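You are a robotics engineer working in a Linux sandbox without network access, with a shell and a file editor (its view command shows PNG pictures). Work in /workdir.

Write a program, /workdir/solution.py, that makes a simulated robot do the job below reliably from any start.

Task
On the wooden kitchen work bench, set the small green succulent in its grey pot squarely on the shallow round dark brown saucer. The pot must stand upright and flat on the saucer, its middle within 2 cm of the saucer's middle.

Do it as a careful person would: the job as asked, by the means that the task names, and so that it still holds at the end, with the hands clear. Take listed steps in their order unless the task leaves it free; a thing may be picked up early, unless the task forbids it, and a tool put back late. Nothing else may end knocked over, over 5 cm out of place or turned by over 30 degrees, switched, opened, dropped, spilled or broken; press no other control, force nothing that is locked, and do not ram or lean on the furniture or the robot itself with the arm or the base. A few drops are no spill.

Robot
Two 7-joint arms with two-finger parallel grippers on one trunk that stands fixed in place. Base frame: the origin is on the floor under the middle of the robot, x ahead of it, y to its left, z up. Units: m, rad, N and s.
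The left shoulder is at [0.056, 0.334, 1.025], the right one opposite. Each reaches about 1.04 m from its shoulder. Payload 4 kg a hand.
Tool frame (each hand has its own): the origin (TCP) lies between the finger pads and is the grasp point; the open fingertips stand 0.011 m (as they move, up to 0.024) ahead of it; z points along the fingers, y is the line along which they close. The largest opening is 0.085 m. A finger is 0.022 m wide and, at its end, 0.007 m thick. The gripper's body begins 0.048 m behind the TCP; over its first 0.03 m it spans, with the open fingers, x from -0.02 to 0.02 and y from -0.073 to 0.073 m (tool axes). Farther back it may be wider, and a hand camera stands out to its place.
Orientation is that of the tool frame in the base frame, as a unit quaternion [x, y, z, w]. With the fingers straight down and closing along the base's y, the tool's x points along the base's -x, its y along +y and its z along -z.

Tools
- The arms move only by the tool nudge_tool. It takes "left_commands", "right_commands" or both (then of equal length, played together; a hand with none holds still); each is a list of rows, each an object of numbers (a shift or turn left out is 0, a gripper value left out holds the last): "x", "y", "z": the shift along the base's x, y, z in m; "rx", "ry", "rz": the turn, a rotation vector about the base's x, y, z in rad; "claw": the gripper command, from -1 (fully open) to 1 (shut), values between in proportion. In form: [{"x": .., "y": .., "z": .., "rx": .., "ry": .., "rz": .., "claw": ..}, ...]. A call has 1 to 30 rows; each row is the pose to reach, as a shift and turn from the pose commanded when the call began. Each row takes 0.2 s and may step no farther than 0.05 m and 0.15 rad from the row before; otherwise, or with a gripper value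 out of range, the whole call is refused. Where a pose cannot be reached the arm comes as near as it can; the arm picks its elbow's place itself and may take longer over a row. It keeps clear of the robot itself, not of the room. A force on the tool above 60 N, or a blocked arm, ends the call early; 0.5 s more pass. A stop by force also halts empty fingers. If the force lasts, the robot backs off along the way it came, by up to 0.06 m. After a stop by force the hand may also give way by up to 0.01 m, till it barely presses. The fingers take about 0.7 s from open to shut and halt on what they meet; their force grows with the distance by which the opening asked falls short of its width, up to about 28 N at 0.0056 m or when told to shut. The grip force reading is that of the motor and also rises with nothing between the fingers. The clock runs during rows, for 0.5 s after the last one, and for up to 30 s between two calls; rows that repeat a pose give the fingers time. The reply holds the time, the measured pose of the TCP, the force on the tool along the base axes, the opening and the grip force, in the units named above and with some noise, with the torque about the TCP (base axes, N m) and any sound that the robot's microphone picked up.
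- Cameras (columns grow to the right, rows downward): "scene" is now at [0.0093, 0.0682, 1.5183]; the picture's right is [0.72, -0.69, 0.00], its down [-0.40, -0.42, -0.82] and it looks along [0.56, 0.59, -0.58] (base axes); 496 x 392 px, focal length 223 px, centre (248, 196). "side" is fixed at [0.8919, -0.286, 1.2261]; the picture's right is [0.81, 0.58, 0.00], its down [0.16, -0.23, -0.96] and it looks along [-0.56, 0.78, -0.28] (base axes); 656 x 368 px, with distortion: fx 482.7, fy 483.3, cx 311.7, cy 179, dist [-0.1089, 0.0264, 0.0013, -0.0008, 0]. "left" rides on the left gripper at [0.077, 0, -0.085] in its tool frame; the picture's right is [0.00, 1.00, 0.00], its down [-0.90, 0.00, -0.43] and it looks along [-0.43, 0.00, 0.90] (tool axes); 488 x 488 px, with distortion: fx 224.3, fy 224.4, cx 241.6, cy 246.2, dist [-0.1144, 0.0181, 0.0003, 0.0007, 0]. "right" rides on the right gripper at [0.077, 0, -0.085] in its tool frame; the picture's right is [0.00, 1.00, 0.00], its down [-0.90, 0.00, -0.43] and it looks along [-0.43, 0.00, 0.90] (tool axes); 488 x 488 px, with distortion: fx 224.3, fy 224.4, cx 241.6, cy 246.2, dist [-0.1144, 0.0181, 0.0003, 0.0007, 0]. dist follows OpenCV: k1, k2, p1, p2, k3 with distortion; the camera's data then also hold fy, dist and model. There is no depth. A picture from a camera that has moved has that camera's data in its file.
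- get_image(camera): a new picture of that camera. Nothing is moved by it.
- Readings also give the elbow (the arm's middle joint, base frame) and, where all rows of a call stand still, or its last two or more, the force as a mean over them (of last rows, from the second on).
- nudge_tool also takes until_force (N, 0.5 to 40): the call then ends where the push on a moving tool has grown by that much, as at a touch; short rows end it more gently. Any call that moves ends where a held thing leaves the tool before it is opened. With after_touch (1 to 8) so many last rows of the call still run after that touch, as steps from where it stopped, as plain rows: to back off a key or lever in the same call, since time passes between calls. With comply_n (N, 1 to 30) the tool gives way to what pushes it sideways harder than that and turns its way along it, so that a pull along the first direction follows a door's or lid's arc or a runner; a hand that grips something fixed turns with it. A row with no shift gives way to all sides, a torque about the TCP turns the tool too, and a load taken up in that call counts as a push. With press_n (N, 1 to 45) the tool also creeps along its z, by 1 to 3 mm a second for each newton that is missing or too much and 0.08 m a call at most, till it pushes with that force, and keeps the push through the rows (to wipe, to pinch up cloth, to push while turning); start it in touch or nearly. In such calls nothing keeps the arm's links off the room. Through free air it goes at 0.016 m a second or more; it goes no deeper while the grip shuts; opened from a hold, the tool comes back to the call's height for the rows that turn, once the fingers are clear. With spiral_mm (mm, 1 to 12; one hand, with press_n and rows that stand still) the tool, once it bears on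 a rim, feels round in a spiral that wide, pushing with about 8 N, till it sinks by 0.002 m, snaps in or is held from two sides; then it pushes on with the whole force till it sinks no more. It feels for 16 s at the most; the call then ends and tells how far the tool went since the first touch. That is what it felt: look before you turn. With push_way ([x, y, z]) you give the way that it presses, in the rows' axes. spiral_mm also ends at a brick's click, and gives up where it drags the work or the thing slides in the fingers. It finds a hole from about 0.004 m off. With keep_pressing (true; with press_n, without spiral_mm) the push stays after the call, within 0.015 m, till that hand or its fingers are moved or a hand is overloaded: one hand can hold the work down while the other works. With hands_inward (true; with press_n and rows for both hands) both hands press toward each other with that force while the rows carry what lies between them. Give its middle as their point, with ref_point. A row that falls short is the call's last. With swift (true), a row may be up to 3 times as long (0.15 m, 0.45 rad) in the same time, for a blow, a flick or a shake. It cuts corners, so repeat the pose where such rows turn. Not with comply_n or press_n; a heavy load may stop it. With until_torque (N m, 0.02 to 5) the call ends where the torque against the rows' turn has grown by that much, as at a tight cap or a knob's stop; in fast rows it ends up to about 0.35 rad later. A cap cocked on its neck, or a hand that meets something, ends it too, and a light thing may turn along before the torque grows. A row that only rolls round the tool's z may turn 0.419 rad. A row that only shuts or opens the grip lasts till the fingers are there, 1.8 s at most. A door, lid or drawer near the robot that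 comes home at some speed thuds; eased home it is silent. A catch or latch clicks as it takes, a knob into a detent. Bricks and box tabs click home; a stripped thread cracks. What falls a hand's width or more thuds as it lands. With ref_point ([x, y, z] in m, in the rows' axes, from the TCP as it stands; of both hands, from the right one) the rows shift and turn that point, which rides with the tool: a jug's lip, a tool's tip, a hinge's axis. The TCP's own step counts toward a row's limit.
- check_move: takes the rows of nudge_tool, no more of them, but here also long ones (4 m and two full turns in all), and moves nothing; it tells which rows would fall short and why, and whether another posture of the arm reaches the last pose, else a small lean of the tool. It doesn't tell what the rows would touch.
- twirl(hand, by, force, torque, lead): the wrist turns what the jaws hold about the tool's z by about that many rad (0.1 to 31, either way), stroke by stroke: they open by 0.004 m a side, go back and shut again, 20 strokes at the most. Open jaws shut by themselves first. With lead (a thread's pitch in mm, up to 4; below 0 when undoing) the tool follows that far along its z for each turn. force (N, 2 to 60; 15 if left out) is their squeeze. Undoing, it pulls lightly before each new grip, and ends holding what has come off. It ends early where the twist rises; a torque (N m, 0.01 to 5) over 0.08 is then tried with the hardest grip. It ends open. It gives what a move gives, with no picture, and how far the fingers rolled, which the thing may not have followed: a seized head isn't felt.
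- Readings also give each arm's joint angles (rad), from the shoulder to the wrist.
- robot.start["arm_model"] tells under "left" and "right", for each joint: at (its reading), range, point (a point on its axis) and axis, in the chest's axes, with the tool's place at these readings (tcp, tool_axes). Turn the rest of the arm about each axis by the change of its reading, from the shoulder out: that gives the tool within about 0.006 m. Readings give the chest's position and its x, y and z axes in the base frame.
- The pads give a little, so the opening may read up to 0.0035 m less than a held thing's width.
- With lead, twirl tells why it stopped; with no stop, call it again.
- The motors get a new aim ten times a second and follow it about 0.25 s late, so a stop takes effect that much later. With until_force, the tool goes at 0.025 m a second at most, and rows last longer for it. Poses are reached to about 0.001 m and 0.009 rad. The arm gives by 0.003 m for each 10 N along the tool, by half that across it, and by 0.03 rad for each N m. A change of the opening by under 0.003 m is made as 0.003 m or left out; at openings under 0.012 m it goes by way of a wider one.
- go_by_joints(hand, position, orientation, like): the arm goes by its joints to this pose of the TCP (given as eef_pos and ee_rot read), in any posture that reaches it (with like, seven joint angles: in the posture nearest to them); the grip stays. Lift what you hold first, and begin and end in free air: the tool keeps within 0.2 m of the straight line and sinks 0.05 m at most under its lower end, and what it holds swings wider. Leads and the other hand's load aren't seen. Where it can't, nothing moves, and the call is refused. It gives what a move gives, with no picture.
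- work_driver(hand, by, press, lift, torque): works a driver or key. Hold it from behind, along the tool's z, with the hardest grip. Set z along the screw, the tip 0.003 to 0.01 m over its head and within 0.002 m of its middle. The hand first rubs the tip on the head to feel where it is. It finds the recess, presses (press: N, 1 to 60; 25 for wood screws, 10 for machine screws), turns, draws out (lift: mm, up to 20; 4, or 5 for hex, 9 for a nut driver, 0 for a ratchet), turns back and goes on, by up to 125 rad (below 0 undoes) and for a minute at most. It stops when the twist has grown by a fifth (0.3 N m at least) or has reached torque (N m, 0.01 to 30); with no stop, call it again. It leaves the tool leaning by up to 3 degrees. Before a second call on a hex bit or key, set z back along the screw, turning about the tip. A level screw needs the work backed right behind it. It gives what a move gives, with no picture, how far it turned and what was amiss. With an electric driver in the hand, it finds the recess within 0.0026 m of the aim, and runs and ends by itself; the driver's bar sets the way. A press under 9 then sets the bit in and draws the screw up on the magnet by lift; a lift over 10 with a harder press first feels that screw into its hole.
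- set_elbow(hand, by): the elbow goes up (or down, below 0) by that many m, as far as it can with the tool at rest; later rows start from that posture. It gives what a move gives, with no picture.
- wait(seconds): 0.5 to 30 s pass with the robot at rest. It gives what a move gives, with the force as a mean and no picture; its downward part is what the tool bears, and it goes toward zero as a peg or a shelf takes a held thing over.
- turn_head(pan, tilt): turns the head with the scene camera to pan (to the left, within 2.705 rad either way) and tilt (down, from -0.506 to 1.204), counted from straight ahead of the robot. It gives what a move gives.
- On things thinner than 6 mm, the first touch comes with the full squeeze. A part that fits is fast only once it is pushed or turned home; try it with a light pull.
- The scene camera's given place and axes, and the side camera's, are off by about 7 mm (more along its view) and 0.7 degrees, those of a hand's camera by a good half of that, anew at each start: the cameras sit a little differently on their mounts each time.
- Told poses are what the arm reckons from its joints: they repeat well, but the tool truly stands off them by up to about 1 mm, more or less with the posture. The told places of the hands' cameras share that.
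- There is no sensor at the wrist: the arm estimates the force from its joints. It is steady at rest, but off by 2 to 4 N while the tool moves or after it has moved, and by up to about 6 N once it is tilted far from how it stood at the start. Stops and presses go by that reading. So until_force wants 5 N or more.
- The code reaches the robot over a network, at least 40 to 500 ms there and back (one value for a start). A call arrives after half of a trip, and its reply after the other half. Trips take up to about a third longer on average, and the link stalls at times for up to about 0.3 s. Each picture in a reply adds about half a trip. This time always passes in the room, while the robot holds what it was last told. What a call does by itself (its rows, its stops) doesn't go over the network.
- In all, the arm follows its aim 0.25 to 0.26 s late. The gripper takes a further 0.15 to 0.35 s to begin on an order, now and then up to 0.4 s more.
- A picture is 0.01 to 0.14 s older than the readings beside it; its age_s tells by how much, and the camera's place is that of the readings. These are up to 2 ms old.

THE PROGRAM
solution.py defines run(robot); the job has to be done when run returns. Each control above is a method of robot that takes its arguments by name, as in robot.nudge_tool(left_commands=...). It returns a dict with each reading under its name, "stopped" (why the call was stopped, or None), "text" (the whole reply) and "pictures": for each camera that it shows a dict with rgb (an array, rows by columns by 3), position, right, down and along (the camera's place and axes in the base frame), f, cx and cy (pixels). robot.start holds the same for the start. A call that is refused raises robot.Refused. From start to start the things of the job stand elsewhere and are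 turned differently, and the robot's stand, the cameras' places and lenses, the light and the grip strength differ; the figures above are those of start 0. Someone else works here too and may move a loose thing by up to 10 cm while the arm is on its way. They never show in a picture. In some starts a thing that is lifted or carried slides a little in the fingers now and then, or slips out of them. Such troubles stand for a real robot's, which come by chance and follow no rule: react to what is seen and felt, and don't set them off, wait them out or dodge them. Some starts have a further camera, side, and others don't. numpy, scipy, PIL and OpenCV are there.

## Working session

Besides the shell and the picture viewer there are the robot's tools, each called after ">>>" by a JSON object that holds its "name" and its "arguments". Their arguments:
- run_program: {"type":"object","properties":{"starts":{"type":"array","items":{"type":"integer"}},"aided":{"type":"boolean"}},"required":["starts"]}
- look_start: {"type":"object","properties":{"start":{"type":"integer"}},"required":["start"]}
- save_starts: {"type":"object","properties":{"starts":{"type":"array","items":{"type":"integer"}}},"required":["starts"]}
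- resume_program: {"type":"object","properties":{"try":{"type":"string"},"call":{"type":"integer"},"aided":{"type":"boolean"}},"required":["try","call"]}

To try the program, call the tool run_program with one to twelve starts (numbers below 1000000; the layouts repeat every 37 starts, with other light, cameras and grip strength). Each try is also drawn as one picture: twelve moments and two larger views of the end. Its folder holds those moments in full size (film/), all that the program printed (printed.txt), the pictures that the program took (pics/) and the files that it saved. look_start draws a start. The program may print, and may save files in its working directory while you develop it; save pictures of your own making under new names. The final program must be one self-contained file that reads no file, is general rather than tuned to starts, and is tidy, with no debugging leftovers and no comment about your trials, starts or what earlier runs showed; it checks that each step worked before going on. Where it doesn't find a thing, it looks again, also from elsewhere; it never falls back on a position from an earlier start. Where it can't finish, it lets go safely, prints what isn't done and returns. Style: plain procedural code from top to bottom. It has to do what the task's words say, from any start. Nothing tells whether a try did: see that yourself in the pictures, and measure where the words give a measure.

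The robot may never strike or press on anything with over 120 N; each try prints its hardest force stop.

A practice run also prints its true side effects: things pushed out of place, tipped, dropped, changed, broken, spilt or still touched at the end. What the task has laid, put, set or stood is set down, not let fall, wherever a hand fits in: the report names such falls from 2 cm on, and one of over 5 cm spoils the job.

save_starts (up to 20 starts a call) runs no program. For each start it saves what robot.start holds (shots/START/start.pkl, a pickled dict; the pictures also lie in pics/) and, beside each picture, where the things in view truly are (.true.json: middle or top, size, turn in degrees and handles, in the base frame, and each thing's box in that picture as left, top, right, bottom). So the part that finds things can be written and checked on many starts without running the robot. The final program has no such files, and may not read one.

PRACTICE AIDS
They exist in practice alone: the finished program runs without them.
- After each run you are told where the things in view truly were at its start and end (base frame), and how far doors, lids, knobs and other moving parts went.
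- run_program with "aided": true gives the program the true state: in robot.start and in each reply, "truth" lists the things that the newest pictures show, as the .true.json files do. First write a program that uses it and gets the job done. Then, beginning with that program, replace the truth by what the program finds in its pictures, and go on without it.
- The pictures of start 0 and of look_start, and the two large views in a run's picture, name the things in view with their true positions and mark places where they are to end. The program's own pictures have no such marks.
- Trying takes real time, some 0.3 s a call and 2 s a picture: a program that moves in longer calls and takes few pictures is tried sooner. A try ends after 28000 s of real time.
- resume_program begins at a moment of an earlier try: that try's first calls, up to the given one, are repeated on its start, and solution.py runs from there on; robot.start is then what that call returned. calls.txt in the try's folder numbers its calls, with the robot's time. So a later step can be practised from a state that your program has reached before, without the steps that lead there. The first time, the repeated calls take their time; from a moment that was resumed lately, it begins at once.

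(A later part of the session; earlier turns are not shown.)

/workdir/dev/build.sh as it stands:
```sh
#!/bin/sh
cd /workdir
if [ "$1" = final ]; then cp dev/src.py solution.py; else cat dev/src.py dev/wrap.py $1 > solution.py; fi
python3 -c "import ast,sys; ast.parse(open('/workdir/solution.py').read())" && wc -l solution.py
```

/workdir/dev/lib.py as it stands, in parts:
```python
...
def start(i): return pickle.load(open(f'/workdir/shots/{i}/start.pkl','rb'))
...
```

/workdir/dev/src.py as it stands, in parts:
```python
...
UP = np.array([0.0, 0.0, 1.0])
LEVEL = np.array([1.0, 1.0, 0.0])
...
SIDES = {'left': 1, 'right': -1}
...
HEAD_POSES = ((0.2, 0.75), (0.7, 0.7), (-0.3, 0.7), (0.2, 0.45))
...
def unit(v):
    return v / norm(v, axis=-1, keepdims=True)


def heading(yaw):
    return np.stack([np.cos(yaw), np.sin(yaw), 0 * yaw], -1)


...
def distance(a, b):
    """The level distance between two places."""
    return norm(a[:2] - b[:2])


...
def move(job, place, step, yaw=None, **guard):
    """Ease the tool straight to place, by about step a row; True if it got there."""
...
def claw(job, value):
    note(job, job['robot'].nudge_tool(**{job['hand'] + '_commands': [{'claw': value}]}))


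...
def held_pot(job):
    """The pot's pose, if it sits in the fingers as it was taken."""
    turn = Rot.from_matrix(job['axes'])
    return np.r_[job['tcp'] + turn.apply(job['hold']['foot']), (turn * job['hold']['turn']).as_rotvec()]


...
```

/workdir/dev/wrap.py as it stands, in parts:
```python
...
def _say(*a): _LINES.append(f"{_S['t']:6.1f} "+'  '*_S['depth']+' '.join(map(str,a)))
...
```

>>> {"name": "run_program", "arguments": {"starts": [37,1,2,40,4,5,49,17], "aided": true}}

```text
start 37: the program ran to its end; ended at 86 s after 42 calls; force stops 0; side effects: none; picture: runs/007_start37/film.png
truly, at the start (base frame, m): succulent middle [0.556, 0.826, 0.902], turned -104.0 degrees; small dish middle [0.57, 0.279, 0.86], turned 123.0 degrees; oil pot middle [0.74, 0.11, 0.868], turned 0.0 degrees; coffee mill crank middle [0.75, 0.317, 1.039], turned to 0.0 degrees (shut 0.0, open 360.0); coffee mill hopper middle [0.75, 0.38, 0.969], turned -90.0 degrees; mug middle [0.729, 0.282, 0.895], turned 40.0 degrees; sesame mortar middle [0.77, -0.06, 0.882], turned 0.0 degrees; kitchen scale tare button middle [0.709, 0.51, 0.869], slid to -0.0 (shut 0.0, open 0.002); coffee mill drawer middle [0.739, 0.38, 0.882], slid to -0.0 (shut 0.0, open 0.065); oil mop middle [0.81, 0.155, 0.904], turned 0.0 degrees; fourth bench drawer middle [0.615, -0.068, 0.704], slid to 0.0 (shut 0.0, open 0.4); coffee mill middle [0.75, 0.38, 0.898], turned -90.0 degrees
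truly, at the end (base frame, m): succulent middle [0.57, 0.278, 0.908], turned -152.0 degrees; small dish middle [0.57, 0.278, 0.86], turned 123.0 degrees; coffee mill crank middle [0.75, 0.317, 1.039], turned to 0.0 degrees (shut 0.0, open 360.0); coffee mill hopper middle [0.75, 0.38, 0.969], turned -90.0 degrees; mug middle [0.729, 0.282, 0.895], turned 40.0 degrees; coffee mill drawer middle [0.739, 0.38, 0.882], slid to -0.0 (shut 0.0, open 0.065); coffee mill middle [0.75, 0.38, 0.898], turned -90.0 degrees; kitchen scale tare button middle [0.709, 0.51, 0.869], slid to -0.0 (shut 0.0, open 0.002); third bench drawer middle [0.615, 0.377, 0.704], slid to 0.0 (shut 0.0, open 0.4); oil pot middle [0.74, 0.11, 0.868], turned 0.0 degrees; kitchen scale middle [0.795, 0.565, 0.859], turned -90.0 degrees; oil mop middle [0.81, 0.155, 0.904], turned 0.0 degrees; coffee bean cup middle [0.88, 0.41, 0.875], turned 0.0 degrees
truly, parts that move: coffee mill crank turns from 0 (shut) to 360 (open) degrees: 0 at the start, 0 to 0 on the way, 0 at the end; kitchen scale tare button slides from 0 (shut) to 2 (open) mm: -0 at the start, -0 to -0 on the way, -0 at the end; coffee mill drawer slides from 0 (shut) to 65 (open) mm: -0 at the start, -0 to -0 on the way, -0 at the end; fourth bench drawer slides from 0 (shut) to 400 (open) mm: 0 at the start, 0 to 0 on the way, 0 at the end; third bench drawer slides from 0 (shut) to 400 (open) mm: 0 at the start, 0 to 0 on the way, 0 at the end; second bench drawer slides from 0 (shut) to 400 (open) mm: 0 at the start, 0 to 0 on the way, 0 at the end; rice cooker cook button slides from 0 (shut) to 2 (open) mm: -0 at the start, -0 to -0 on the way, -0 at the end; rice cooker lid release button slides from 0 (shut) to 2 (open) mm: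 -0 at the start, -0 to -0 on the way, -0 at the end
The pot stands 0.8 mm from the saucer's middle and leans by 0.2 degrees.
Done: the pot stands flat in the middle of the saucer.
t 86.1 cpu 2 pics 18

start 1: the program ran to its end; ended at 83 s after 36 calls; force stops 0; side effects: none; picture: runs/007_start1/film.png
truly, at the start (base frame, m): succulent middle [0.534, 0.681, 0.902], turned -71.0 degrees; small dish middle [0.504, 0.409, 0.86], turned 29.0 degrees
truly, at the end (base frame, m): succulent middle [0.504, 0.408, 0.908], turned -110.0 degrees; small dish middle [0.504, 0.408, 0.86], turned 29.0 degrees; coffee mill crank middle [0.75, 0.367, 1.039], turned to 0.0 degrees (shut 0.0, open 360.0); coffee mill hopper middle [0.75, 0.43, 0.969], turned -90.0 degrees; kitchen scale tare button middle [0.709, 0.56, 0.869], slid to -0.0 (shut 0.0, open 0.002); coffee mill drawer middle [0.739, 0.43, 0.882], slid to -0.0 (shut 0.0, open 0.065); coffee mill middle [0.75, 0.43, 0.898], turned -90.0 degrees; mug middle [0.729, 0.332, 0.895], turned 40.0 degrees; third bench drawer middle [0.615, 0.427, 0.704], slid to 0.0 (shut 0.0, open 0.4)
truly, parts that move: coffee mill crank turns from 0 (shut) to 360 (open) degrees: 0 at the start, 0 to 0 on the way, 0 at the end; kitchen scale tare button slides from 0 (shut) to 2 (open) mm: -0 at the start, -0 to -0 on the way, -0 at the end; coffee mill drawer slides from 0 (shut) to 65 (open) mm: -0 at the start, -0 to -0 on the way, -0 at the end; third bench drawer slides from 0 (shut) to 400 (open) mm: 0 at the start, 0 to 0 on the way, 0 at the end; second bench drawer slides from 0 (shut) to 400 (open) mm: 0 at the start, 0 to 0 on the way, 0 at the end
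The pot stands 0.4 mm from the saucer's middle and leans by 0.8 degrees.
Done: the pot stands flat in the middle of the saucer.
t 82.6 cpu 2 pics 15

start 2: the program ran to its end; ended at 96 s after 59 calls; force stops 0; side effects: none; picture: runs/007_start2/film.png
truly, at the start (base frame, m): succulent middle [0.96, 0.177, 0.902], turned 122.0 degrees; small dish middle [0.647, -0.206, 0.86], turned 80.0 degrees; coffee mill crank middle [0.79, -0.412, 1.039], turned to 0.0 degrees (shut 0.0, open 360.0)
truly, at the end (base frame, m): succulent middle [0.647, -0.207, 0.908], turned 85.0 degrees; small dish middle [0.647, -0.207, 0.86], turned 80.0 degrees; coffee mill crank middle [0.79, -0.412, 1.039], turned to 0.0 degrees (shut 0.0, open 360.0); coffee mill hopper middle [0.834, -0.368, 0.969], turned -135.0 degrees; mug middle [0.75, -0.422, 0.895], turned -5.0 degrees; coffee mill drawer middle [0.826, -0.36, 0.882], slid to -0.0 (shut 0.0, open 0.065); coffee mill middle [0.834, -0.368, 0.898], turned -135.0 degrees; kitchen scale tare button middle [0.897, -0.247, 0.869], slid to -0.0 (shut 0.0, open 0.002); third bench drawer middle [0.737, -0.274, 0.704], slid to 0.0 (shut 0.0, open 0.4)
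truly, parts that move: coffee mill crank turns from 0 (shut) to 360 (open) degrees: 0 at the start, 0 to 0 on the way, 0 at the end; coffee mill drawer slides from 0 (shut) to 65 (open) mm: -0 at the start, -0 to -0 on the way, -0 at the end; kitchen scale tare button slides from 0 (shut) to 2 (open) mm: -0 at the start, -0 to -0 on the way, -0 at the end; second bench drawer slides from 0 (shut) to 400 (open) mm: 0 at the start, 0 to 0 on the way, 0 at the end; rice cooker lid release button slides from 0 (shut) to 2 (open) mm: -0 at the start, -0 to -0 on the way, -0 at the end; rice cooker cook button slides from 0 (shut) to 2 (open) mm: -0 at the start, -0 to -0 on the way, -0 at the end; rice cooker menu button slides from 0 (shut) to 2 (open) mm: -0 at the start, -0 to -0 on the way, -0 at the end; rice cooker cancel button slides from 0 (shut) to 2 (open) mm: -0 at the start, -0 to -0 on the way, -0 at the end
The pot has slid in the fingers.
The pot stands 0.9 mm from the saucer's middle and leans by 0.7 degrees.
Done: the pot stands flat in the middle of the saucer.
t 95.5 cpu 2 pics 24

start 40: the program ran to its end; ended at 63 s after 36 calls; force stops 0; side effects: none; picture: runs/007_start40/film.png
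truly, at the start (base frame, m): succulent middle [0.472, 0.648, 0.902], turned 74.0 degrees; small dish middle [0.605, 0.464, 0.86], turned 76.0 degrees; oil pot middle [0.74, 0.06, 0.868], turned 0.0 degrees; mug middle [0.729, 0.232, 0.895], turned 40.0 degrees; coffee mill crank middle [0.75, 0.267, 1.039], turned to 0.0 degrees (shut 0.0, open 360.0)
truly, at the end (base frame, m): succulent middle [0.607, 0.463, 0.908], turned 63.0 degrees; small dish middle [0.607, 0.463, 0.86], turned 76.0 degrees; coffee mill hopper middle [0.75, 0.33, 0.969], turned -90.0 degrees; coffee mill crank middle [0.75, 0.267, 1.039], turned to 0.0 degrees (shut 0.0, open 360.0); coffee mill drawer middle [0.739, 0.33, 0.882], slid to -0.0 (shut 0.0, open 0.065); coffee mill middle [0.75, 0.33, 0.898], turned -90.0 degrees; kitchen scale middle [0.795, 0.515, 0.859], turned -90.0 degrees; teapot middle [0.731, 0.746, 0.887], turned 150.0 degrees; mug middle [0.729, 0.232, 0.895], turned 40.0 degrees; third bench drawer middle [0.615, 0.327, 0.704], slid to 0.0 (shut 0.0, open 0.4)
truly, parts that move: coffee mill crank turns from 0 (shut) to 360 (open) degrees: 0 at the start, 0 to 0 on the way, 0 at the end; kitchen scale tare button slides from 0 (shut) to 2 (open) mm: -0 at the start, -0 to -0 on the way, -0 at the end; coffee mill drawer slides from 0 (shut) to 65 (open) mm: -0 at the start, -0 to -0 on the way, -0 at the end; third bench drawer slides from 0 (shut) to 400 (open) mm: 0 at the start, 0 to 0 on the way, 0 at the end; second bench drawer slides from 0 (shut) to 400 (open) mm: 0 at the start, 0 to 0 on the way, 0 at the end; rice cooker cook button slides from 0 (shut) to 2 (open) mm: -0 at the start, -0 to -0 on the way, -0 at the end; rice cooker lid release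 button slides from 0 (shut) to 2 (open) mm: -0 at the start, -0 to -0 on the way, -0 at the end
The pot stands 1.5 mm from the saucer's middle and leans by 0.7 degrees.
Done: the pot stands flat in the middle of the saucer.
t 62.9 cpu 2 pics 15

start 4: the program ran to its end; ended at 73 s after 43 calls; force stops 0; side effects: none; picture: runs/007_start4/film.png
truly, at the start (base frame, m): succulent middle [0.935, 0.102, 0.902], turned 82.0 degrees; small dish middle [0.683, -0.135, 0.86], turned 67.0 degrees; coffee mill crank middle [0.825, -0.306, 1.039], turned to 0.0 degrees (shut 0.0, open 360.0)
truly, at the end (base frame, m): succulent middle [0.683, -0.136, 0.908], turned 62.0 degrees; small dish middle [0.683, -0.136, 0.86], turned 67.0 degrees; coffee mill crank middle [0.825, -0.306, 1.039], turned to 0.0 degrees (shut 0.0, open 360.0); coffee mill hopper middle [0.87, -0.261, 0.969], turned -135.0 degrees; mug middle [0.786, -0.316, 0.895], turned -5.0 degrees; egg steamer switch middle [0.328, -0.865, 0.91], slid to 0.0 (shut 0.0, open 0.01); coffee mill drawer middle [0.862, -0.253, 0.882], slid to -0.0 (shut 0.0, open 0.065); coffee mill middle [0.87, -0.261, 0.898], turned -135.0 degrees; kitchen scale tare button middle [0.933, -0.14, 0.869], slid to -0.0 (shut 0.0, open 0.002); egg steamer cover middle [0.401, -0.937, 0.992], turned -135.0 degrees; third bench drawer middle [0.773, -0.168, 0.704], slid to 0.0 (shut 0.0, open 0.4); oil pot middle [0.672, -0.445, 0.868], turned -45.0 degrees
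truly, parts that move: coffee mill crank turns from 0 (shut) to 360 (open) degrees: 0 at the start, 0 to 0 on the way, 0 at the end; coffee mill drawer slides from 0 (shut) to 65 (open) mm: -0 at the start, -0 to -0 on the way, -0 at the end; kitchen scale tare button slides from 0 (shut) to 2 (open) mm: -0 at the start, -0 to -0 on the way, -0 at the end; third bench drawer slides from 0 (shut) to 400 (open) mm: 0 at the start, 0 to 0 on the way, 0 at the end; second bench drawer slides from 0 (shut) to 400 (open) mm: 0 at the start, 0 to 0 on the way, 0 at the end; egg steamer switch slides from 0 (shut) to 10 (open) mm: 0 at the start, 0 to 0 on the way, 0 at the end
The pot stands 0.5 mm from the saucer's middle and leans by 1.0 degrees.
Done: the pot stands flat in the middle of the saucer.
t 72.5 cpu 2 pics 18

start 5: the program ran to its end; ended at 64 s after 38 calls; force stops 0; side effects: none; picture: runs/007_start5/film.png
truly, at the start (base frame, m): succulent middle [0.989, 0.191, 0.902], turned -61.0 degrees; small dish middle [0.735, -0.079, 0.86], turned 37.0 degrees
truly, at the end (base frame, m): succulent middle [0.736, -0.079, 0.908], turned -81.0 degrees; small dish middle [0.736, -0.079, 0.86], turned 37.0 degrees; coffee mill crank middle [0.79, -0.341, 1.039], turned to 0.0 degrees (shut 0.0, open 360.0); coffee mill hopper middle [0.835, -0.297, 0.969], turned -135.0 degrees; kitchen scale tare button middle [0.897, -0.176, 0.869], slid to -0.0 (shut 0.0, open 0.002); egg steamer switch middle [0.292, -0.9, 0.91], slid to 0.0 (shut 0.0, open 0.01); coffee mill drawer middle [0.827, -0.289, 0.882], slid to -0.0 (shut 0.0, open 0.065); coffee mill middle [0.835, -0.297, 0.898], turned -135.0 degrees; mug middle [0.751,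 -0.351, 0.895], turned -5.0 degrees; egg steamer cover middle [0.365, -0.973, 0.992], turned -135.0 degrees; third bench drawer middle [0.737, -0.203, 0.704], slid to 0.0 (shut 0.0, open 0.4)
truly, parts that move: coffee mill crank turns from 0 (shut) to 360 (open) degrees: 0 at the start, 0 to 0 on the way, 0 at the end; kitchen scale tare button slides from 0 (shut) to 2 (open) mm: -0 at the start, -0 to -0 on the way, -0 at the end; coffee mill drawer slides from 0 (shut) to 65 (open) mm: -0 at the start, -0 to -0 on the way, -0 at the end; third bench drawer slides from 0 (shut) to 400 (open) mm: 0 at the start, 0 to 0 on the way, 0 at the end; second bench drawer slides from 0 (shut) to 400 (open) mm: 0 at the start, 0 to 0 on the way, 0 at the end; rice cooker cook button slides from 0 (shut) to 2 (open) mm: -0 at the start, -0 to -0 on the way, -0 at the end; rice cooker lid release button slides from 0 (shut) to 2 (open) mm: -0 at the start, -0 to -0 on the way, -0 at the end; rice cooker menu button slides from 0 (shut) to 2 (open) mm: -0 at the start, -0 to -0 on the way, -0 at the end
The pot stands 1.5 mm from the saucer's middle and leans by 1.0 degrees.
Done: the pot stands flat in the middle of the saucer.
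t 64.2 cpu 2 pics 16

start 49: the program ran to its end; ended at 72 s after 34 calls; force stops 0; side effects: none; picture: runs/007_start49/film.png
truly, at the start (base frame, m): succulent middle [0.441, 0.492, 0.902], turned -119.0 degrees; small dish middle [0.511, 0.336, 0.86], turned 73.0 degrees; kitchen scale tare button middle [0.709, 0.51, 0.869], slid to -0.0 (shut 0.0, open 0.002); coffee mill hopper middle [0.75, 0.38, 0.969], turned -90.0 degrees; coffee mill crank middle [0.75, 0.317, 1.039], turned to 0.0 degrees (shut 0.0, open 360.0); coffee mill drawer middle [0.739, 0.38, 0.882], slid to -0.0 (shut 0.0, open 0.065)
truly, at the end (base frame, m): succulent middle [0.511, 0.336, 0.908], turned -131.0 degrees; small dish middle [0.511, 0.336, 0.86], turned 73.0 degrees; coffee mill crank middle [0.75, 0.317, 1.039], turned to 0.0 degrees (shut 0.0, open 360.0); coffee mill hopper middle [0.75, 0.38, 0.969], turned -90.0 degrees; coffee mill drawer middle [0.739, 0.38, 0.882], slid to -0.0 (shut 0.0, open 0.065); coffee mill middle [0.75, 0.38, 0.898], turned -90.0 degrees; mug middle [0.729, 0.282, 0.895], turned 40.0 degrees; third bench drawer middle [0.615, 0.377, 0.704], slid to 0.0 (shut 0.0, open 0.4)
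truly, parts that move: kitchen scale tare button slides from 0 (shut) to 2 (open) mm: -0 at the start, -0 to -0 on the way, -0 at the end; coffee mill crank turns from 0 (shut) to 360 (open) degrees: 0 at the start, 0 to 0 on the way, 0 at the end; coffee mill drawer slides from 0 (shut) to 65 (open) mm: -0 at the start, -0 to -0 on the way, -0 at the end; third bench drawer slides from 0 (shut) to 400 (open) mm: 0 at the start, 0 to 0 on the way, 0 at the end; second bench drawer slides from 0 (shut) to 400 (open) mm: 0 at the start, 0 to 0 on the way, 0 at the end
The pot stands 1.0 mm from the saucer's middle and leans by 0.2 degrees.
Done: the pot stands flat in the middle of the saucer.
t 72.2 cpu 2 pics 14

start 17: the program ran to its end; ended at 133 s after 85 calls; force stops 0; side effects: none; picture: runs/007_start17/film.png
truly, at the start (base frame, m): succulent middle [0.649, 0.803, 0.902], turned -40.0 degrees; small dish middle [0.561, 0.282, 0.86], turned 119.0 degrees
truly, at the end (base frame, m): succulent middle [0.561, 0.281, 0.908], turned -86.0 degrees; small dish middle [0.562, 0.281, 0.86], turned 119.0 degrees; coffee mill crank middle [0.85, 0.317, 1.039], turned to 0.0 degrees (shut 0.0, open 360.0); coffee mill hopper middle [0.85, 0.38, 0.969], turned -90.0 degrees; mug middle [0.829, 0.282, 0.895], turned 40.0 degrees; coffee mill drawer middle [0.839, 0.38, 0.882], slid to -0.0 (shut 0.0, open 0.065); kitchen scale tare button middle [0.809, 0.51, 0.869], slid to -0.0 (shut 0.0, open 0.002); coffee mill middle [0.85, 0.38, 0.898], turned -90.0 degrees; third bench drawer middle [0.715, 0.377, 0.704], slid to 0.0 (shut 0.0, open 0.4)
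truly, parts that move: coffee mill crank turns from 0 (shut) to 360 (open) degrees: 0 at the start, 0 to 0 on the way, 0 at the end; coffee mill drawer slides from 0 (shut) to 65 (open) mm: -0 at the start, -0 to -0 on the way, -0 at the end; kitchen scale tare button slides from 0 (shut) to 2 (open) mm: -0 at the start, -0 to -0 on the way, -0 at the end; second bench drawer slides from 0 (shut) to 400 (open) mm: 0 at the start, 0 to 0 on the way, 0 at the end; rice cooker cook button slides from 0 (shut) to 2 (open) mm: -0 at the start, -0 to -0 on the way, -0 at the end; rice cooker lid release button slides from 0 (shut) to 2 (open) mm: -0 at the start, -0 to -0 on the way, -0 at the end; rice cooker menu button slides from 0 (shut) to 2 (open) mm: -0 at the start, -0 to -0 on the way, -0 at the end; rice cooker cancel button slides from 0 (shut) to 2 (open) mm: -0 at the start, -0 to -0 on the way, -0 at the end
The pot has slid in the fingers.
The pot has slid in the fingers.
The pot stands 0.8 mm from the saucer's middle and leans by 0.8 degrees.
Done: the pot stands flat in the middle of the saucer.
t 133.0 cpu 3 pics 34
```

```bash
cd /workdir && cat > dev/sum.py <<'E'
import sys,glob,re,numpy as np
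for f in sorted(glob.glob(f'/workdir/runs/{sys.argv[1]}/trace.txt')):
    T=open(f).read().split('\n'); out=[]; last=None; holds=[]; lastpic=''
    def flush():
        if holds:
            a=np.array(holds); out.append(f'hold x{len(a)} area {a[:,0].min():.2f}-{a[:,0].max():.2f} mid {a[:,1].max():.1f}'); holds.clear()
    for k,l in enumerate(T):
        s=l[7:].strip()
        if s.startswith('PIC'): lastpic=s
        if s.startswith('holds_fast'):
            v=eval(s[11:]); mid=np.linalg.norm(eval(v[4]))
            if v[0]: holds.append((float(v[2]),mid))
            else: flush(); out.append(f'SLID {v[2]} {mid:.0f} {v[6]} #{lastpic.split()[1]}')
        elif s.startswith('glimpse'): flush(); out.append('glimpse '+s[15:]+' '+re.sub(r".*'', ",'(',T[k-1]))
        elif s.startswith('measure_saucer') and 'None' not in s: last=s[15:]
        elif s.startswith('< examine'): out.append('exam '+str(last)+s[16:])
        elif s.startswith('< approach'): out.append('appr '+[x for x in T[:k] if 'measure_pot' in x][-1].split("'")[1]+s[10:])
        elif s.startswith('< lower'): flush(); out.append(f'touch {1e3*float(s[8:]):.1f}')
        elif s.startswith('< inspect'): out.append('insp'+s[9:]+' '+re.sub(r"^PIC \d+ \w+ ",'',lastpic))
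        elif s.startswith('> put_aside') or s.startswith('< take_pot False') or s.startswith('< survey') and k>12: flush(); out.append(s)
        elif 'SHORT' in s or 'SOUND' in s or ('STOP' in s and '< lower' not in T[k+1]): out.append('!!'+s[:200])
        elif s.startswith('search') and k<8: out.append(s.split("'")[1]+s[s.rindex(','):-1])
        elif s.startswith('calibrate'): out.append('cal'+s[s.rindex(','):-1])
    print(f.split('/')[-2],'; '.join(out).replace('err ','').replace(', 0.0]',']').replace('np.float64',''))
E
python3 dev/sum.py '007*'
```

```text
007_start1 pot, 0.9; sau, 0.91; cal, 138; exam [2.3, -0.3] True; appr [1.5, -0.8, 0.6] True; hold x6 area 1.00-1.02 mid 1.0; glimpse [1.2, -1.4] (24, 24); touch 6.3; insp True pot ([0.504, 0.408, 0.908], 0, 0.855) dish ([0.504, 0.408, 0.86], 0)
007_start17 pot, 0.8; sau, 0.91; cal, 147; exam [0.4, 1.8] True; appr [-0.9, 2.4, 0.6] True; SLID 0.72 20 [0.1, 2.3, 19.8] #8; > put_aside; touch 20.4; appr [-0.6, 1.8, 0.5] True; SLID 0.68 20 [-0.1, 1.9, 22.7] #18; > put_aside; touch 23.1; appr [-1.0, 2.8, 0.5] True; hold x8 area 0.96-1.00 mid 1.2; glimpse [0.2, 1.5] (27, 27); touch 6.2; insp True pot ([0.561, 0.281, 0.908], 0, 0.855) dish ([0.562, 0.281, 0.86], 0)
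007_start2 pot, 0.73; sau, 0.9; cal, 154; exam [1.3, -1.6] True; appr [1.4, -1.1, 0.4] True; SLID 0.62 27 [1.3, -0.8, 25.3] #8; > put_aside; touch 25.7; appr [1.1, -1.0, 0.6] True; hold x8 area 1.00-1.01 mid 0.8; glimpse [1.2, -1.5] (24, 24); touch 6.4; insp True pot ([0.647, -0.207, 0.908], 0, 0.855) dish ([0.647, -0.207, 0.86], 0)
007_start37 pot, 0.83; sau, 0.88; cal, 128; exam [2.4, 0.8] True; cal, 139; appr [2.1, 0.1, 0.5] True; hold x9 area 1.00-1.01 mid 1.1; glimpse [1.3, -0.4] (13, 13); touch 5.9; insp True pot ([0.57, 0.278, 0.908], 0, 0.855) dish ([0.57, 0.278, 0.86], 0)
007_start4 pot, 0.84; sau, 0.92; cal, 158; exam [1.0, -0.2] True; appr [0.6, 0.3, -0.2] True; hold x7 area 1.00-1.01 mid 3.9; glimpse [1.2, -0.5] (38, 38); touch 7.2; insp True pot ([0.683, -0.136, 0.908], 1, 0.855) dish ([0.683, -0.136, 0.86], 0)
007_start40 pot, 0.94; sau, 0.84; cal, 157; exam [1.2, 1.1] True; appr [-0.2, 0.4, 0.9] True; hold x6 area 0.99-1.01 mid 1.6; glimpse [0.9, 0.1] (29, 29); touch 6.5; insp True pot ([0.607, 0.463, 0.908], 0, 0.856) dish ([0.607, 0.463, 0.86], 0)
007_start49 pot, 0.82; sau, 0.92; cal, 144; exam [0.8, 0.7] True; appr [-0.3, -0.6, 0.7] True; hold x5 area 0.99-1.01 mid 1.3; glimpse [-0.1, -1.0] (32, 32); touch 6.3; insp True pot ([0.511, 0.336, 0.908], 0, 0.855) dish ([0.511, 0.336, 0.86], 0)
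007_start5 pot, 0.84; sau, 0.92; cal, 158; exam [1.8, -0.0] True; appr [1.0, 0.0, 0.7] True; hold x7 area 1.00-1.01 mid 0.4; glimpse [1.1, 0.1] (32, 32); touch 6.0; insp True pot ([0.736, -0.079, 0.908], 0, 0.855) dish ([0.736, -0.079, 0.86], 0)
```

```bash
cd /workdir && cat > dev/faults.py <<'E'

# ---- fault injection, chosen by the start's head pan
_PAN={0.808:0,0.62:1,0.016:2,0.642:3,-0.316:4,-0.017:(5,8),-0.148:6,-0.044:7,-0.091:9,0.103:10,0.054:11,0.721:12,-0.021:13,-0.131:14,0.218:15,0.269:16,0.759:17,0.182:18,-0.311:19}
_F={'todo':[]}
_run2=run
def run(robot):
    global SIDES,HEAD_POSES
    n=_PAN.get(robot.start['head pan, tilt'][0])
    if n==(5,8): n=5 if robot.start['head pan, tilt'][1]<0.75 else 8
    _F['todo']=list(_PLAN.get(n,[])); print('FAULTS',_F['todo'])
    if 'right' in _F['todo']: SIDES={'right':-1,'left':1}; _F['todo'].remove('right')
    if 'nohead' in _F['todo']: HEAD_POSES=(); _F['todo'].remove('nohead')
    _run2(robot)
_carry_to=carry_to
def carry_to(job,place,height,step,yaw=None,**guard):
    f=_F['todo'][0] if _F['todo'] else None; way=distance(place,job['saucer']); u=heading(job['yaw']); w=np.cross(UP,u)
    if f and 'put_aside' not in _STACK and not guard:
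        if f[0]=='belief' and way<f[1]:
            _F['todo'].pop(0); _say('FAULT',f); d=f[2]*u+f[3]*w; job['saucer']=job['saucer']+d
            if step==0.004: place=place+d
        elif f[0]=='misplace' and step==0.004:
            _F['todo'].pop(0); _say('FAULT',f); place=place[:3]+f[1]*u+f[2]*w
        elif f[0] in('drop','lose') and way<f[1]:
            _F['todo'].pop(0); _say('FAULT',f); p=held_pot(job)[:3]; mid=job['saucer']+f[1]*unit((p-job['saucer'])*LEVEL)
            _carry_to(job,mid,height,step); claw(job,-1)
            if f[0]=='lose': move(job,job['tcp']-0.065*u,0.006); claw(job,1); return False
            claw(job,1)
    return _carry_to(job,place,height,step,yaw,**guard)
E
cat > /tmp/plan.py <<'E'
_PLAN={6:[('belief',0.5,0.06,0.06)],7:[('belief',0.07,0.04,-0.03)],8:[('drop',0.075)],11:[('drop',0.045)],14:[('lose',0.06)],15:[('misplace',0.0,0.007),('misplace',0.016,0.0)],16:['right',('lose',0.025)],19:['nohead']}
E
cat /tmp/plan.py dev/faults.py > /tmp/extra.py; dev/build.sh /tmp/extra.py
```

```text
830 solution.py
```

>>> {"name": "run_program", "arguments": {"starts": [6,7,8,11,14,15,16,19], "aided": true}}

```text
start 6: the program ran to its end; ended at 127 s after 74 calls; force stops 0; side effects: none; picture: runs/008_start6/film.png
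truly, at the start (base frame, m): succulent middle [0.912, 0.157, 0.902], turned -51.0 degrees; small dish middle [0.73, -0.151, 0.86], turned 18.0 degrees; coffee mill crank middle [0.755, -0.377, 1.039], turned to 0.0 degrees (shut 0.0, open 360.0); mug middle [0.715, -0.387, 0.895], turned -5.0 degrees; coffee mill hopper middle [0.799, -0.332, 0.969], turned -135.0 degrees; oil pot middle [0.601, -0.516, 0.868], turned -45.0 degrees
truly, at the end (base frame, m): succulent middle [0.731, -0.152, 0.908], turned -85.0 degrees; small dish middle [0.731, -0.152, 0.86], turned 18.0 degrees; coffee mill crank middle [0.755, -0.377, 1.039], turned to 0.0 degrees (shut 0.0, open 360.0); coffee mill hopper middle [0.799, -0.332, 0.969], turned -135.0 degrees; kitchen scale tare button middle [0.862, -0.211, 0.869], slid to -0.0 (shut 0.0, open 0.002); coffee mill drawer middle [0.791, -0.324, 0.882], slid to -0.0 (shut 0.0, open 0.065); coffee mill middle [0.799, -0.332, 0.898], turned -135.0 degrees; mug middle [0.715, -0.387, 0.895], turned -5.0 degrees; egg steamer cover middle [0.33, -1.008, 0.992], turned -135.0 degrees; third bench drawer middle [0.702, -0.238, 0.704], slid to 0.0 (shut 0.0, open 0.4); kitchen scale middle [0.962, -0.233, 0.859], turned -135.0 degrees; wooden pestle middle [0.414, -0.782, 0.864], turned 43.0 degrees
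truly, parts that move: coffee mill crank turns from 0 (shut) to 360 (open) degrees: 0 at the start, 0 to 0 on the way, 0 at the end; kitchen scale tare button slides from 0 (shut) to 2 (open) mm: -0 at the start, -0 to -0 on the way, -0 at the end; coffee mill drawer slides from 0 (shut) to 65 (open) mm: -0 at the start, -0 to -0 on the way, -0 at the end; third bench drawer slides from 0 (shut) to 400 (open) mm: 0 at the start, 0 to 0 on the way, 0 at the end; second bench drawer slides from 0 (shut) to 400 (open) mm: 0 at the start, 0 to 0 on the way, 0 at the end; rice cooker cook button slides from 0 (shut) to 2 (open) mm: -0 at the start, -0 to -0 on the way, -0 at the end; rice cooker lid release button slides from 0 (shut) to 2 (open) mm: -0 at the start, -0 to -0 on the way, -0 at the end
FAULTS [('belief', 0.5, 0.06, 0.06)]
The saucer does not show under the pot.
The pot stands 0.9 mm from the saucer's middle and leans by 0.5 degrees.
Done: the pot stands flat in the middle of the saucer.
t 126.8 cpu 3 pics 30

start 7: the program ran to its end; ended at 351 s after 240 calls; force stops 0; side effects: none; picture: runs/008_start7/film.png
truly, at the start (base frame, m): succulent middle [0.969, 0.061, 0.902], turned 114.0 degrees; small dish middle [0.785, -0.007, 0.86], turned 20.0 degrees; coffee mill crank middle [0.79, -0.412, 1.039], turned to 0.0 degrees (shut 0.0, open 360.0)
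truly, at the end (base frame, m): succulent middle [1.015, 0.131, 0.902], turned 111.0 degrees; small dish middle [0.785, -0.007, 0.86], turned 20.0 degrees; bamboo tea whisk middle [1.213, 0.054, 0.905], turned -45.0 degrees; teapot middle [1.115, -0.059, 0.887], turned 105.0 degrees; second bench drawer middle [1.052, 0.041, 0.704], slid to 0.0 (shut 0.0, open 0.4); green tea bag middle [1.202, -0.049, 0.854], turned -35.0 degrees; rice cooker cook button middle [1.275, -0.04, 0.98], slid to -0.0 (shut 0.0, open 0.002); rice cooker lid release button middle [1.292, 0.003, 0.945], slid to -0.0 (shut 0.0, open 0.002); rice cooker menu button middle [1.305, -0.01, 0.98], slid to -0.0 (shut 0.0, open 0.002)
truly, parts that move: coffee mill crank turns from 0 (shut) to 360 (open) degrees: 0 at the start, 0 to 0 on the way, 0 at the end; kitchen scale tare button slides from 0 (shut) to 2 (open) mm: -0 at the start, -0 to -0 on the way, -0 at the end; second bench drawer slides from 0 (shut) to 400 (open) mm: 0 at the start, 0 to 0 on the way, 0 at the end; rice cooker cook button slides from 0 (shut) to 2 (open) mm: -0 at the start, -0 to -0 on the way, -0 at the end; rice cooker lid release button slides from 0 (shut) to 2 (open) mm: -0 at the start, -0 to -0 on the way, -0 at the end; rice cooker menu button slides from 0 (shut) to 2 (open) mm: -0 at the start, -0 to -0 on the way, -0 at the end; rice cooker cancel button slides from 0 (shut) to 2 (open) mm: -0 at the start, -0 to -0 on the way, -0 at the end
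FAULTS [('belief', 0.07, 0.04, -0.03)]
Not done: the pot does not stand flat in the middle of the saucer.
t 350.9 cpu 6 pics 89

start 8: the program ran to its end; ended at 521 s after 236 calls; force stops 0; side effects: kozara was pushed out of place; picture: runs/008_start8/film.png
truly, at the start (base frame, m): succulent middle [0.95, 0.116, 0.902], turned -74.0 degrees; small dish middle [0.594, -0.182, 0.86], turned -164.0 degrees
truly, at the end (base frame, m): succulent middle [0.651, -0.142, 0.905], turned -85.0 degrees; small dish middle [0.593, -0.187, 0.876], turned -167.0 degrees; sesame mortar middle [0.538, -0.622, 0.882], turned -45.0 degrees; wooden pestle middle [0.449, -0.747, 0.864], turned 43.0 degrees; takoyaki plate switch middle [0.647, -0.675, 0.88], slid to 0.0 (shut 0.0, open 0.01); egg steamer cover middle [0.365, -0.973, 0.992], turned -135.0 degrees; oil pot middle [0.637, -0.481, 0.868], turned -45.0 degrees; egg steamer middle [0.361, -0.968, 0.912], turned -135.0 degrees; kitchen timer minute button middle [0.613, -0.886, 0.868], slid to -0.0 (shut 0.0, open 0.002); kitchen timer ten seconds button middle [0.594, -0.905, 0.868], slid to -0.0 (shut 0.0, open 0.002); kitchen timer start button middle [0.576, -0.923, 0.868], slid to -0.0 (shut 0.0, open 0.002); oil mop middle [0.718, -0.498, 0.904], turned -45.0 degrees; takoyaki plate middle [0.771, -0.714, 0.886], turned -135.0 degrees; kitchen timer middle [0.608, -0.919, 0.859], turned -135.0 degrees
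truly, parts that move: coffee mill crank turns from 0 (shut) to 360 (open) degrees: 0 at the start, 0 to 0 on the way, 0 at the end; coffee mill drawer slides from 0 (shut) to 65 (open) mm: -0 at the start, -0 to -0 on the way, -0 at the end; kitchen scale tare button slides from 0 (shut) to 2 (open) mm: -0 at the start, -0 to -0 on the way, -0 at the end; second bench drawer slides from 0 (shut) to 400 (open) mm: 0 at the start, 0 to 0 on the way, 0 at the end; rice cooker cook button slides from 0 (shut) to 2 (open) mm: -0 at the start, -0 to -0 on the way, -0 at the end; third bench drawer slides from 0 (shut) to 400 (open) mm: 0 at the start, 0 to 0 on the way, 0 at the end; rice cooker lid release button slides from 0 (shut) to 2 (open) mm: -0 at the start, -0 to -0 on the way, -0 at the end; rice cooker menu button slides from 0 (shut) to 2 (open) mm: -0 at the start, -0 to -0 on the way, -0 at the end
FAULTS [('drop', 0.075)]
The pot has slid in the fingers.
The pot has slid in the fingers.
The pot has slid in the fingers.
The saucer is not where it was thought to be; looking again.
The saucer is not where it was thought to be; looking again.
The saucer is not where it was thought to be; looking again.
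The saucer is not where it was thought to be; looking again.
The saucer is not where it was thought to be; looking again.
The saucer is not where it was thought to be; looking again.
The saucer is not where it was thought to be; looking again.
The saucer is not where it was thought to be; looking again.
The saucer is not where it was thought to be; looking again.
Not done: the pot does not stand flat in the middle of the saucer.
t 520.9 cpu 27 pics 102

start 11: the program ran to its end; ended at 86 s after 49 calls; force stops 0; side effects: none; picture: runs/008_start11/film.png
truly, at the start (base frame, m): succulent middle [0.752, -0.049, 0.902], turned -38.0 degrees; small dish middle [0.606, -0.213, 0.86], turned -93.0 degrees
truly, at the end (base frame, m): succulent middle [0.606, -0.208, 0.908], turned -86.0 degrees; small dish middle [0.606, -0.208, 0.86], turned -100.0 degrees; coffee mill crank middle [0.79, -0.412, 1.039], turned to 0.0 degrees (shut 0.0, open 360.0); coffee mill hopper middle [0.835, -0.367, 0.969], turned -135.0 degrees; mug middle [0.751, -0.422, 0.895], turned -5.0 degrees; coffee mill drawer middle [0.827, -0.359, 0.882], slid to -0.0 (shut 0.0, open 0.065); coffee mill middle [0.835, -0.367, 0.898], turned -135.0 degrees; kitchen scale tare button middle [0.897, -0.246, 0.869], slid to -0.0 (shut 0.0, open 0.002)
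truly, parts that move: coffee mill crank turns from 0 (shut) to 360 (open) degrees: 0 at the start, 0 to 0 on the way, 0 at the end; coffee mill drawer slides from 0 (shut) to 65 (open) mm: -0 at the start, -0 to -0 on the way, -0 at the end; kitchen scale tare button slides from 0 (shut) to 2 (open) mm: -0 at the start, -0 to -0 on the way, -0 at the end; third bench drawer slides from 0 (shut) to 400 (open) mm: 0 at the start, 0 to 0 on the way, 0 at the end; second bench drawer slides from 0 (shut) to 400 (open) mm: 0 at the start, 0 to 0 on the way, 0 at the end
FAULTS [('drop', 0.045)]
The pot has slid in the fingers.
The pot stands 1.0 mm from the saucer's middle and leans by 1.0 degrees.
Done: the pot stands flat in the middle of the saucer.
t 85.7 cpu 2 pics 20

start 14: the program ran to its end; ended at 535 s after 234 calls; force stops 0; side effects: kozara was pushed out of place; picture: runs/008_start14/film.png
truly, at the start (base frame, m): succulent middle [0.886, 0.045, 0.902], turned 156.0 degrees; small dish middle [0.702, -0.147, 0.86], turned 164.0 degrees; coffee mill crank middle [0.79, -0.341, 1.039], turned to 0.0 degrees (shut 0.0, open 360.0); mug middle [0.751, -0.351, 0.895], turned -5.0 degrees; oil pot middle [0.637, -0.481, 0.868], turned -45.0 degrees
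truly, at the end (base frame, m): succulent middle [0.75, -0.098, 0.908], turned -177.0 degrees; small dish middle [0.711, -0.144, 0.876], turned 167.0 degrees; coffee mill crank middle [0.79, -0.341, 1.039], turned to 0.0 degrees (shut 0.0, open 360.0); coffee mill hopper middle [0.835, -0.297, 0.969], turned -135.0 degrees; coffee mill middle [0.835, -0.297, 0.898], turned -135.0 degrees; coffee mill drawer middle [0.827, -0.289, 0.882], slid to -0.0 (shut 0.0, open 0.065); mug middle [0.751, -0.351, 0.895], turned -5.0 degrees; kitchen scale tare button middle [0.897, -0.176, 0.869], slid to -0.0 (shut 0.0, open 0.002); ice shaver crank middle [0.965, -0.512, 1.132], turned to 0.0 degrees (shut 0.0, open 360.0); egg steamer switch middle [0.292, -0.9, 0.91], slid to 0.0 (shut 0.0, open 0.01); coffee bean cup middle [0.948, -0.367, 0.875], turned -45.0 degrees; kitchen scale middle [0.997, -0.198, 0.859], turned -135.0 degrees; oil mop middle [0.718, -0.498, 0.904], turned -45.0 degrees; oil pot middle [0.637, -0.481, 0.868], turned -45.0 degrees; egg steamer cover middle [0.365, -0.973, 0.992], turned -135.0 degrees; ice shaver lid middle [0.995, -0.542, 1.091], turned to -0.0 degrees (shut 0.0, open 80.0)
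truly, parts that move: coffee mill crank turns from 0 (shut) to 360 (open) degrees: 0 at the start, 0 to 0 on the way, 0 at the end; coffee mill drawer slides from 0 (shut) to 65 (open) mm: -0 at the start, -0 to -0 on the way, -0 at the end; kitchen scale tare button slides from 0 (shut) to 2 (open) mm: -0 at the start, -0 to -0 on the way, -0 at the end; third bench drawer slides from 0 (shut) to 400 (open) mm: 0 at the start, 0 to 0 on the way, 0 at the end; second bench drawer slides from 0 (shut) to 400 (open) mm: 0 at the start, 0 to 0 on the way, 0 at the end; rice cooker cook button slides from 0 (shut) to 2 (open) mm: -0 at the start, -0 to -0 on the way, -0 at the end; rice cooker lid release button slides from 0 (shut) to 2 (open) mm: -0 at the start, -0 to -0 on the way, -0 at the end; ice shaver crank turns from 0 (shut) to 360 (open) degrees: 0 at the start, 0 to 0 on the way, 0 at the end
FAULTS [('lose', 0.06)]
The pot has slid in the fingers.
The saucer is not where it was thought to be; looking again.
The saucer is not where it was thought to be; looking again.
The saucer is not where it was thought to be; looking again.
The saucer is not where it was thought to be; looking again.
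The saucer is not where it was thought to be; looking again.
The saucer is not where it was thought to be; looking again.
The saucer is not where it was thought to be; looking again.
The saucer is not where it was thought to be; looking again.
The saucer is not where it was thought to be; looking again.
The saucer is not where it was thought to be; looking again.
The saucer is not where it was thought to be; looking again.
Not done: the pot does not stand flat in the middle of the saucer.
t 535.0 cpu 33 pics 105

start 15: the program ran to its end; ended at 103 s after 70 calls; force stops 0; side effects: none; picture: runs/008_start15/film.png
truly, at the start (base frame, m): succulent middle [0.895, -0.022, 0.902], turned -156.0 degrees; small dish middle [0.704, -0.135, 0.86], turned 129.0 degrees
truly, at the end (base frame, m): succulent middle [0.705, -0.13, 0.908], turned 173.0 degrees; small dish middle [0.705, -0.13, 0.86], turned 122.0 degrees; coffee mill crank middle [0.861, -0.341, 1.039], turned to 0.0 degrees (shut 0.0, open 360.0); coffee mill hopper middle [0.905, -0.297, 0.969], turned -135.0 degrees; mug middle [0.821, -0.351, 0.895], turned -5.0 degrees; egg steamer switch middle [0.363, -0.9, 0.91], slid to 0.0 (shut 0.0, open 0.01); coffee mill drawer middle [0.897, -0.289, 0.882], slid to -0.0 (shut 0.0, open 0.065); coffee mill middle [0.905, -0.297, 0.898], turned -135.0 degrees; kitchen scale tare button middle [0.968, -0.176, 0.869], slid to -0.0 (shut 0.0, open 0.002)
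truly, parts that move: coffee mill crank turns from 0 (shut) to 360 (open) degrees: 0 at the start, 0 to 0 on the way, 0 at the end; coffee mill drawer slides from 0 (shut) to 65 (open) mm: -0 at the start, -0 to -0 on the way, -0 at the end; kitchen scale tare button slides from 0 (shut) to 2 (open) mm: -0 at the start, -0 to -0 on the way, -0 at the end; third bench drawer slides from 0 (shut) to 400 (open) mm: 0 at the start, 0 to 0 on the way, 0 at the end; second bench drawer slides from 0 (shut) to 400 (open) mm: 0 at the start, 0 to 0 on the way, 0 at the end; egg steamer switch slides from 0 (shut) to 10 (open) mm: 0 at the start, 0 to 0 on the way, 0 at the end
FAULTS [('misplace', 0.0, 0.007), ('misplace', 0.016, 0.0)]
The pot stands 6.2 mm from the saucer's middle and leans by 5.4 degrees.
The pot stands 6.3 mm from the saucer's middle and leans by 5.5 degrees.
The pot stands 0.7 mm from the saucer's middle and leans by 1.3 degrees.
Done: the pot stands flat in the middle of the saucer.
t 102.8 cpu 4 pics 30

start 16: the program ran to its end; ended at 81 s after 55 calls; force stops 0; side effects: none; picture: runs/008_start16/film.png
truly, at the start (base frame, m): succulent middle [0.827, 0.081, 0.902], turned 152.0 degrees; small dish middle [0.842, -0.087, 0.86], turned 32.0 degrees; coffee mill crank middle [0.79, -0.341, 1.039], turned to 0.0 degrees (shut 0.0, open 360.0); mug middle [0.751, -0.351, 0.895], turned -5.0 degrees; coffee mill hopper middle [0.835, -0.297, 0.969], turned -135.0 degrees
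truly, at the end (base frame, m): succulent middle [0.855, -0.071, 0.908], turned 91.0 degrees; small dish middle [0.854, -0.071, 0.86], turned 20.0 degrees; coffee mill hopper middle [0.835, -0.297, 0.969], turned -135.0 degrees; coffee mill crank middle [0.79, -0.341, 1.039], turned to 0.0 degrees (shut 0.0, open 360.0); kitchen scale tare button middle [0.897, -0.176, 0.869], slid to -0.0 (shut 0.0, open 0.002); coffee mill drawer middle [0.827, -0.289, 0.882], slid to -0.0 (shut 0.0, open 0.065); coffee mill middle [0.835, -0.297, 0.898], turned -135.0 degrees; mug middle [0.751, -0.351, 0.895], turned -5.0 degrees; kitchen scale middle [0.997, -0.198, 0.859], turned -135.0 degrees; coffee bean cup middle [0.948, -0.367, 0.875], turned -45.0 degrees; third bench drawer middle [0.737, -0.203, 0.704], slid to 0.0 (shut 0.0, open 0.4); teapot middle [1.115, 0.011, 0.887], turned 105.0 degrees; oil mop middle [0.718, -0.498, 0.904], turned -45.0 degrees
truly, parts that move: coffee mill crank turns from 0 (shut) to 360 (open) degrees: 0 at the start, 0 to 0 on the way, 0 at the end; coffee mill drawer slides from 0 (shut) to 65 (open) mm: -0 at the start, -0 to -0 on the way, -0 at the end; kitchen scale tare button slides from 0 (shut) to 2 (open) mm: -0 at the start, -0 to -0 on the way, -0 at the end; third bench drawer slides from 0 (shut) to 400 (open) mm: 0 at the start, 0 to 0 on the way, 0 at the end; ice shaver crank turns from 0 (shut) to 360 (open) degrees: 0 at the start, 0 to 0 on the way, 0 at the end; second bench drawer slides from 0 (shut) to 400 (open) mm: 0 at the start, 0 to 0 on the way, 0 at the end; rice cooker cook button slides from 0 (shut) to 2 (open) mm: -0 at the start, -0 to -0 on the way, -0 at the end; rice cooker lid release button slides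 from 0 (shut) to 2 (open) mm: -0 at the start, -0 to -0 on the way, -0 at the end
FAULTS ['right', ('lose', 0.025)]
The pot has slid in the fingers.
The pot stands 0.9 mm from the saucer's middle and leans by 0.6 degrees.
Done: the pot stands flat in the middle of the saucer.
t 81.4 cpu 3 pics 23

start 19: the program ran to its end; ended at 119 s after 61 calls; force stops 0; side effects: none; picture: runs/008_start19/film.png
truly, at the start (base frame, m): succulent middle [0.84, 0.091, 0.902], turned 124.0 degrees; small dish middle [0.592, -0.12, 0.86], turned -145.0 degrees
truly, at the end (base frame, m): succulent middle [0.593, -0.12, 0.908], turned 125.0 degrees; small dish middle [0.593, -0.12, 0.86], turned -145.0 degrees; egg steamer switch middle [0.292, -0.9, 0.91], slid to 0.0 (shut 0.0, open 0.01); coffee mill crank middle [0.79, -0.341, 1.039], turned to 0.0 degrees (shut 0.0, open 360.0); egg steamer cover middle [0.365, -0.973, 0.992], turned -135.0 degrees; mug middle [0.75, -0.352, 0.895], turned -5.0 degrees; coffee mill hopper middle [0.834, -0.297, 0.969], turned -135.0 degrees
truly, parts that move: coffee mill crank turns from 0 (shut) to 360 (open) degrees: 0 at the start, 0 to 0 on the way, 0 at the end; kitchen scale tare button slides from 0 (shut) to 2 (open) mm: -0 at the start, -0 to -0 on the way, -0 at the end; second bench drawer slides from 0 (shut) to 400 (open) mm: 0 at the start, 0 to 0 on the way, 0 at the end; coffee mill drawer slides from 0 (shut) to 65 (open) mm: -0 at the start, -0 to -0 on the way, -0 at the end; third bench drawer slides from 0 (shut) to 400 (open) mm: 0 at the start, 0 to 0 on the way, 0 at the end; rice cooker cook button slides from 0 (shut) to 2 (open) mm: -0 at the start, -0 to -0 on the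 way, -0 at the end; egg steamer switch slides from 0 (shut) to 10 (open) mm: 0 at the start, 0 to 0 on the way, 0 at the end
FAULTS ['nohead']
The pot has slid in the fingers.
The pot stands 0.7 mm from the saucer's middle and leans by 0.6 degrees.
Done: the pot stands flat in the middle of the saucer.
t 119.1 cpu 3 pics 25
```

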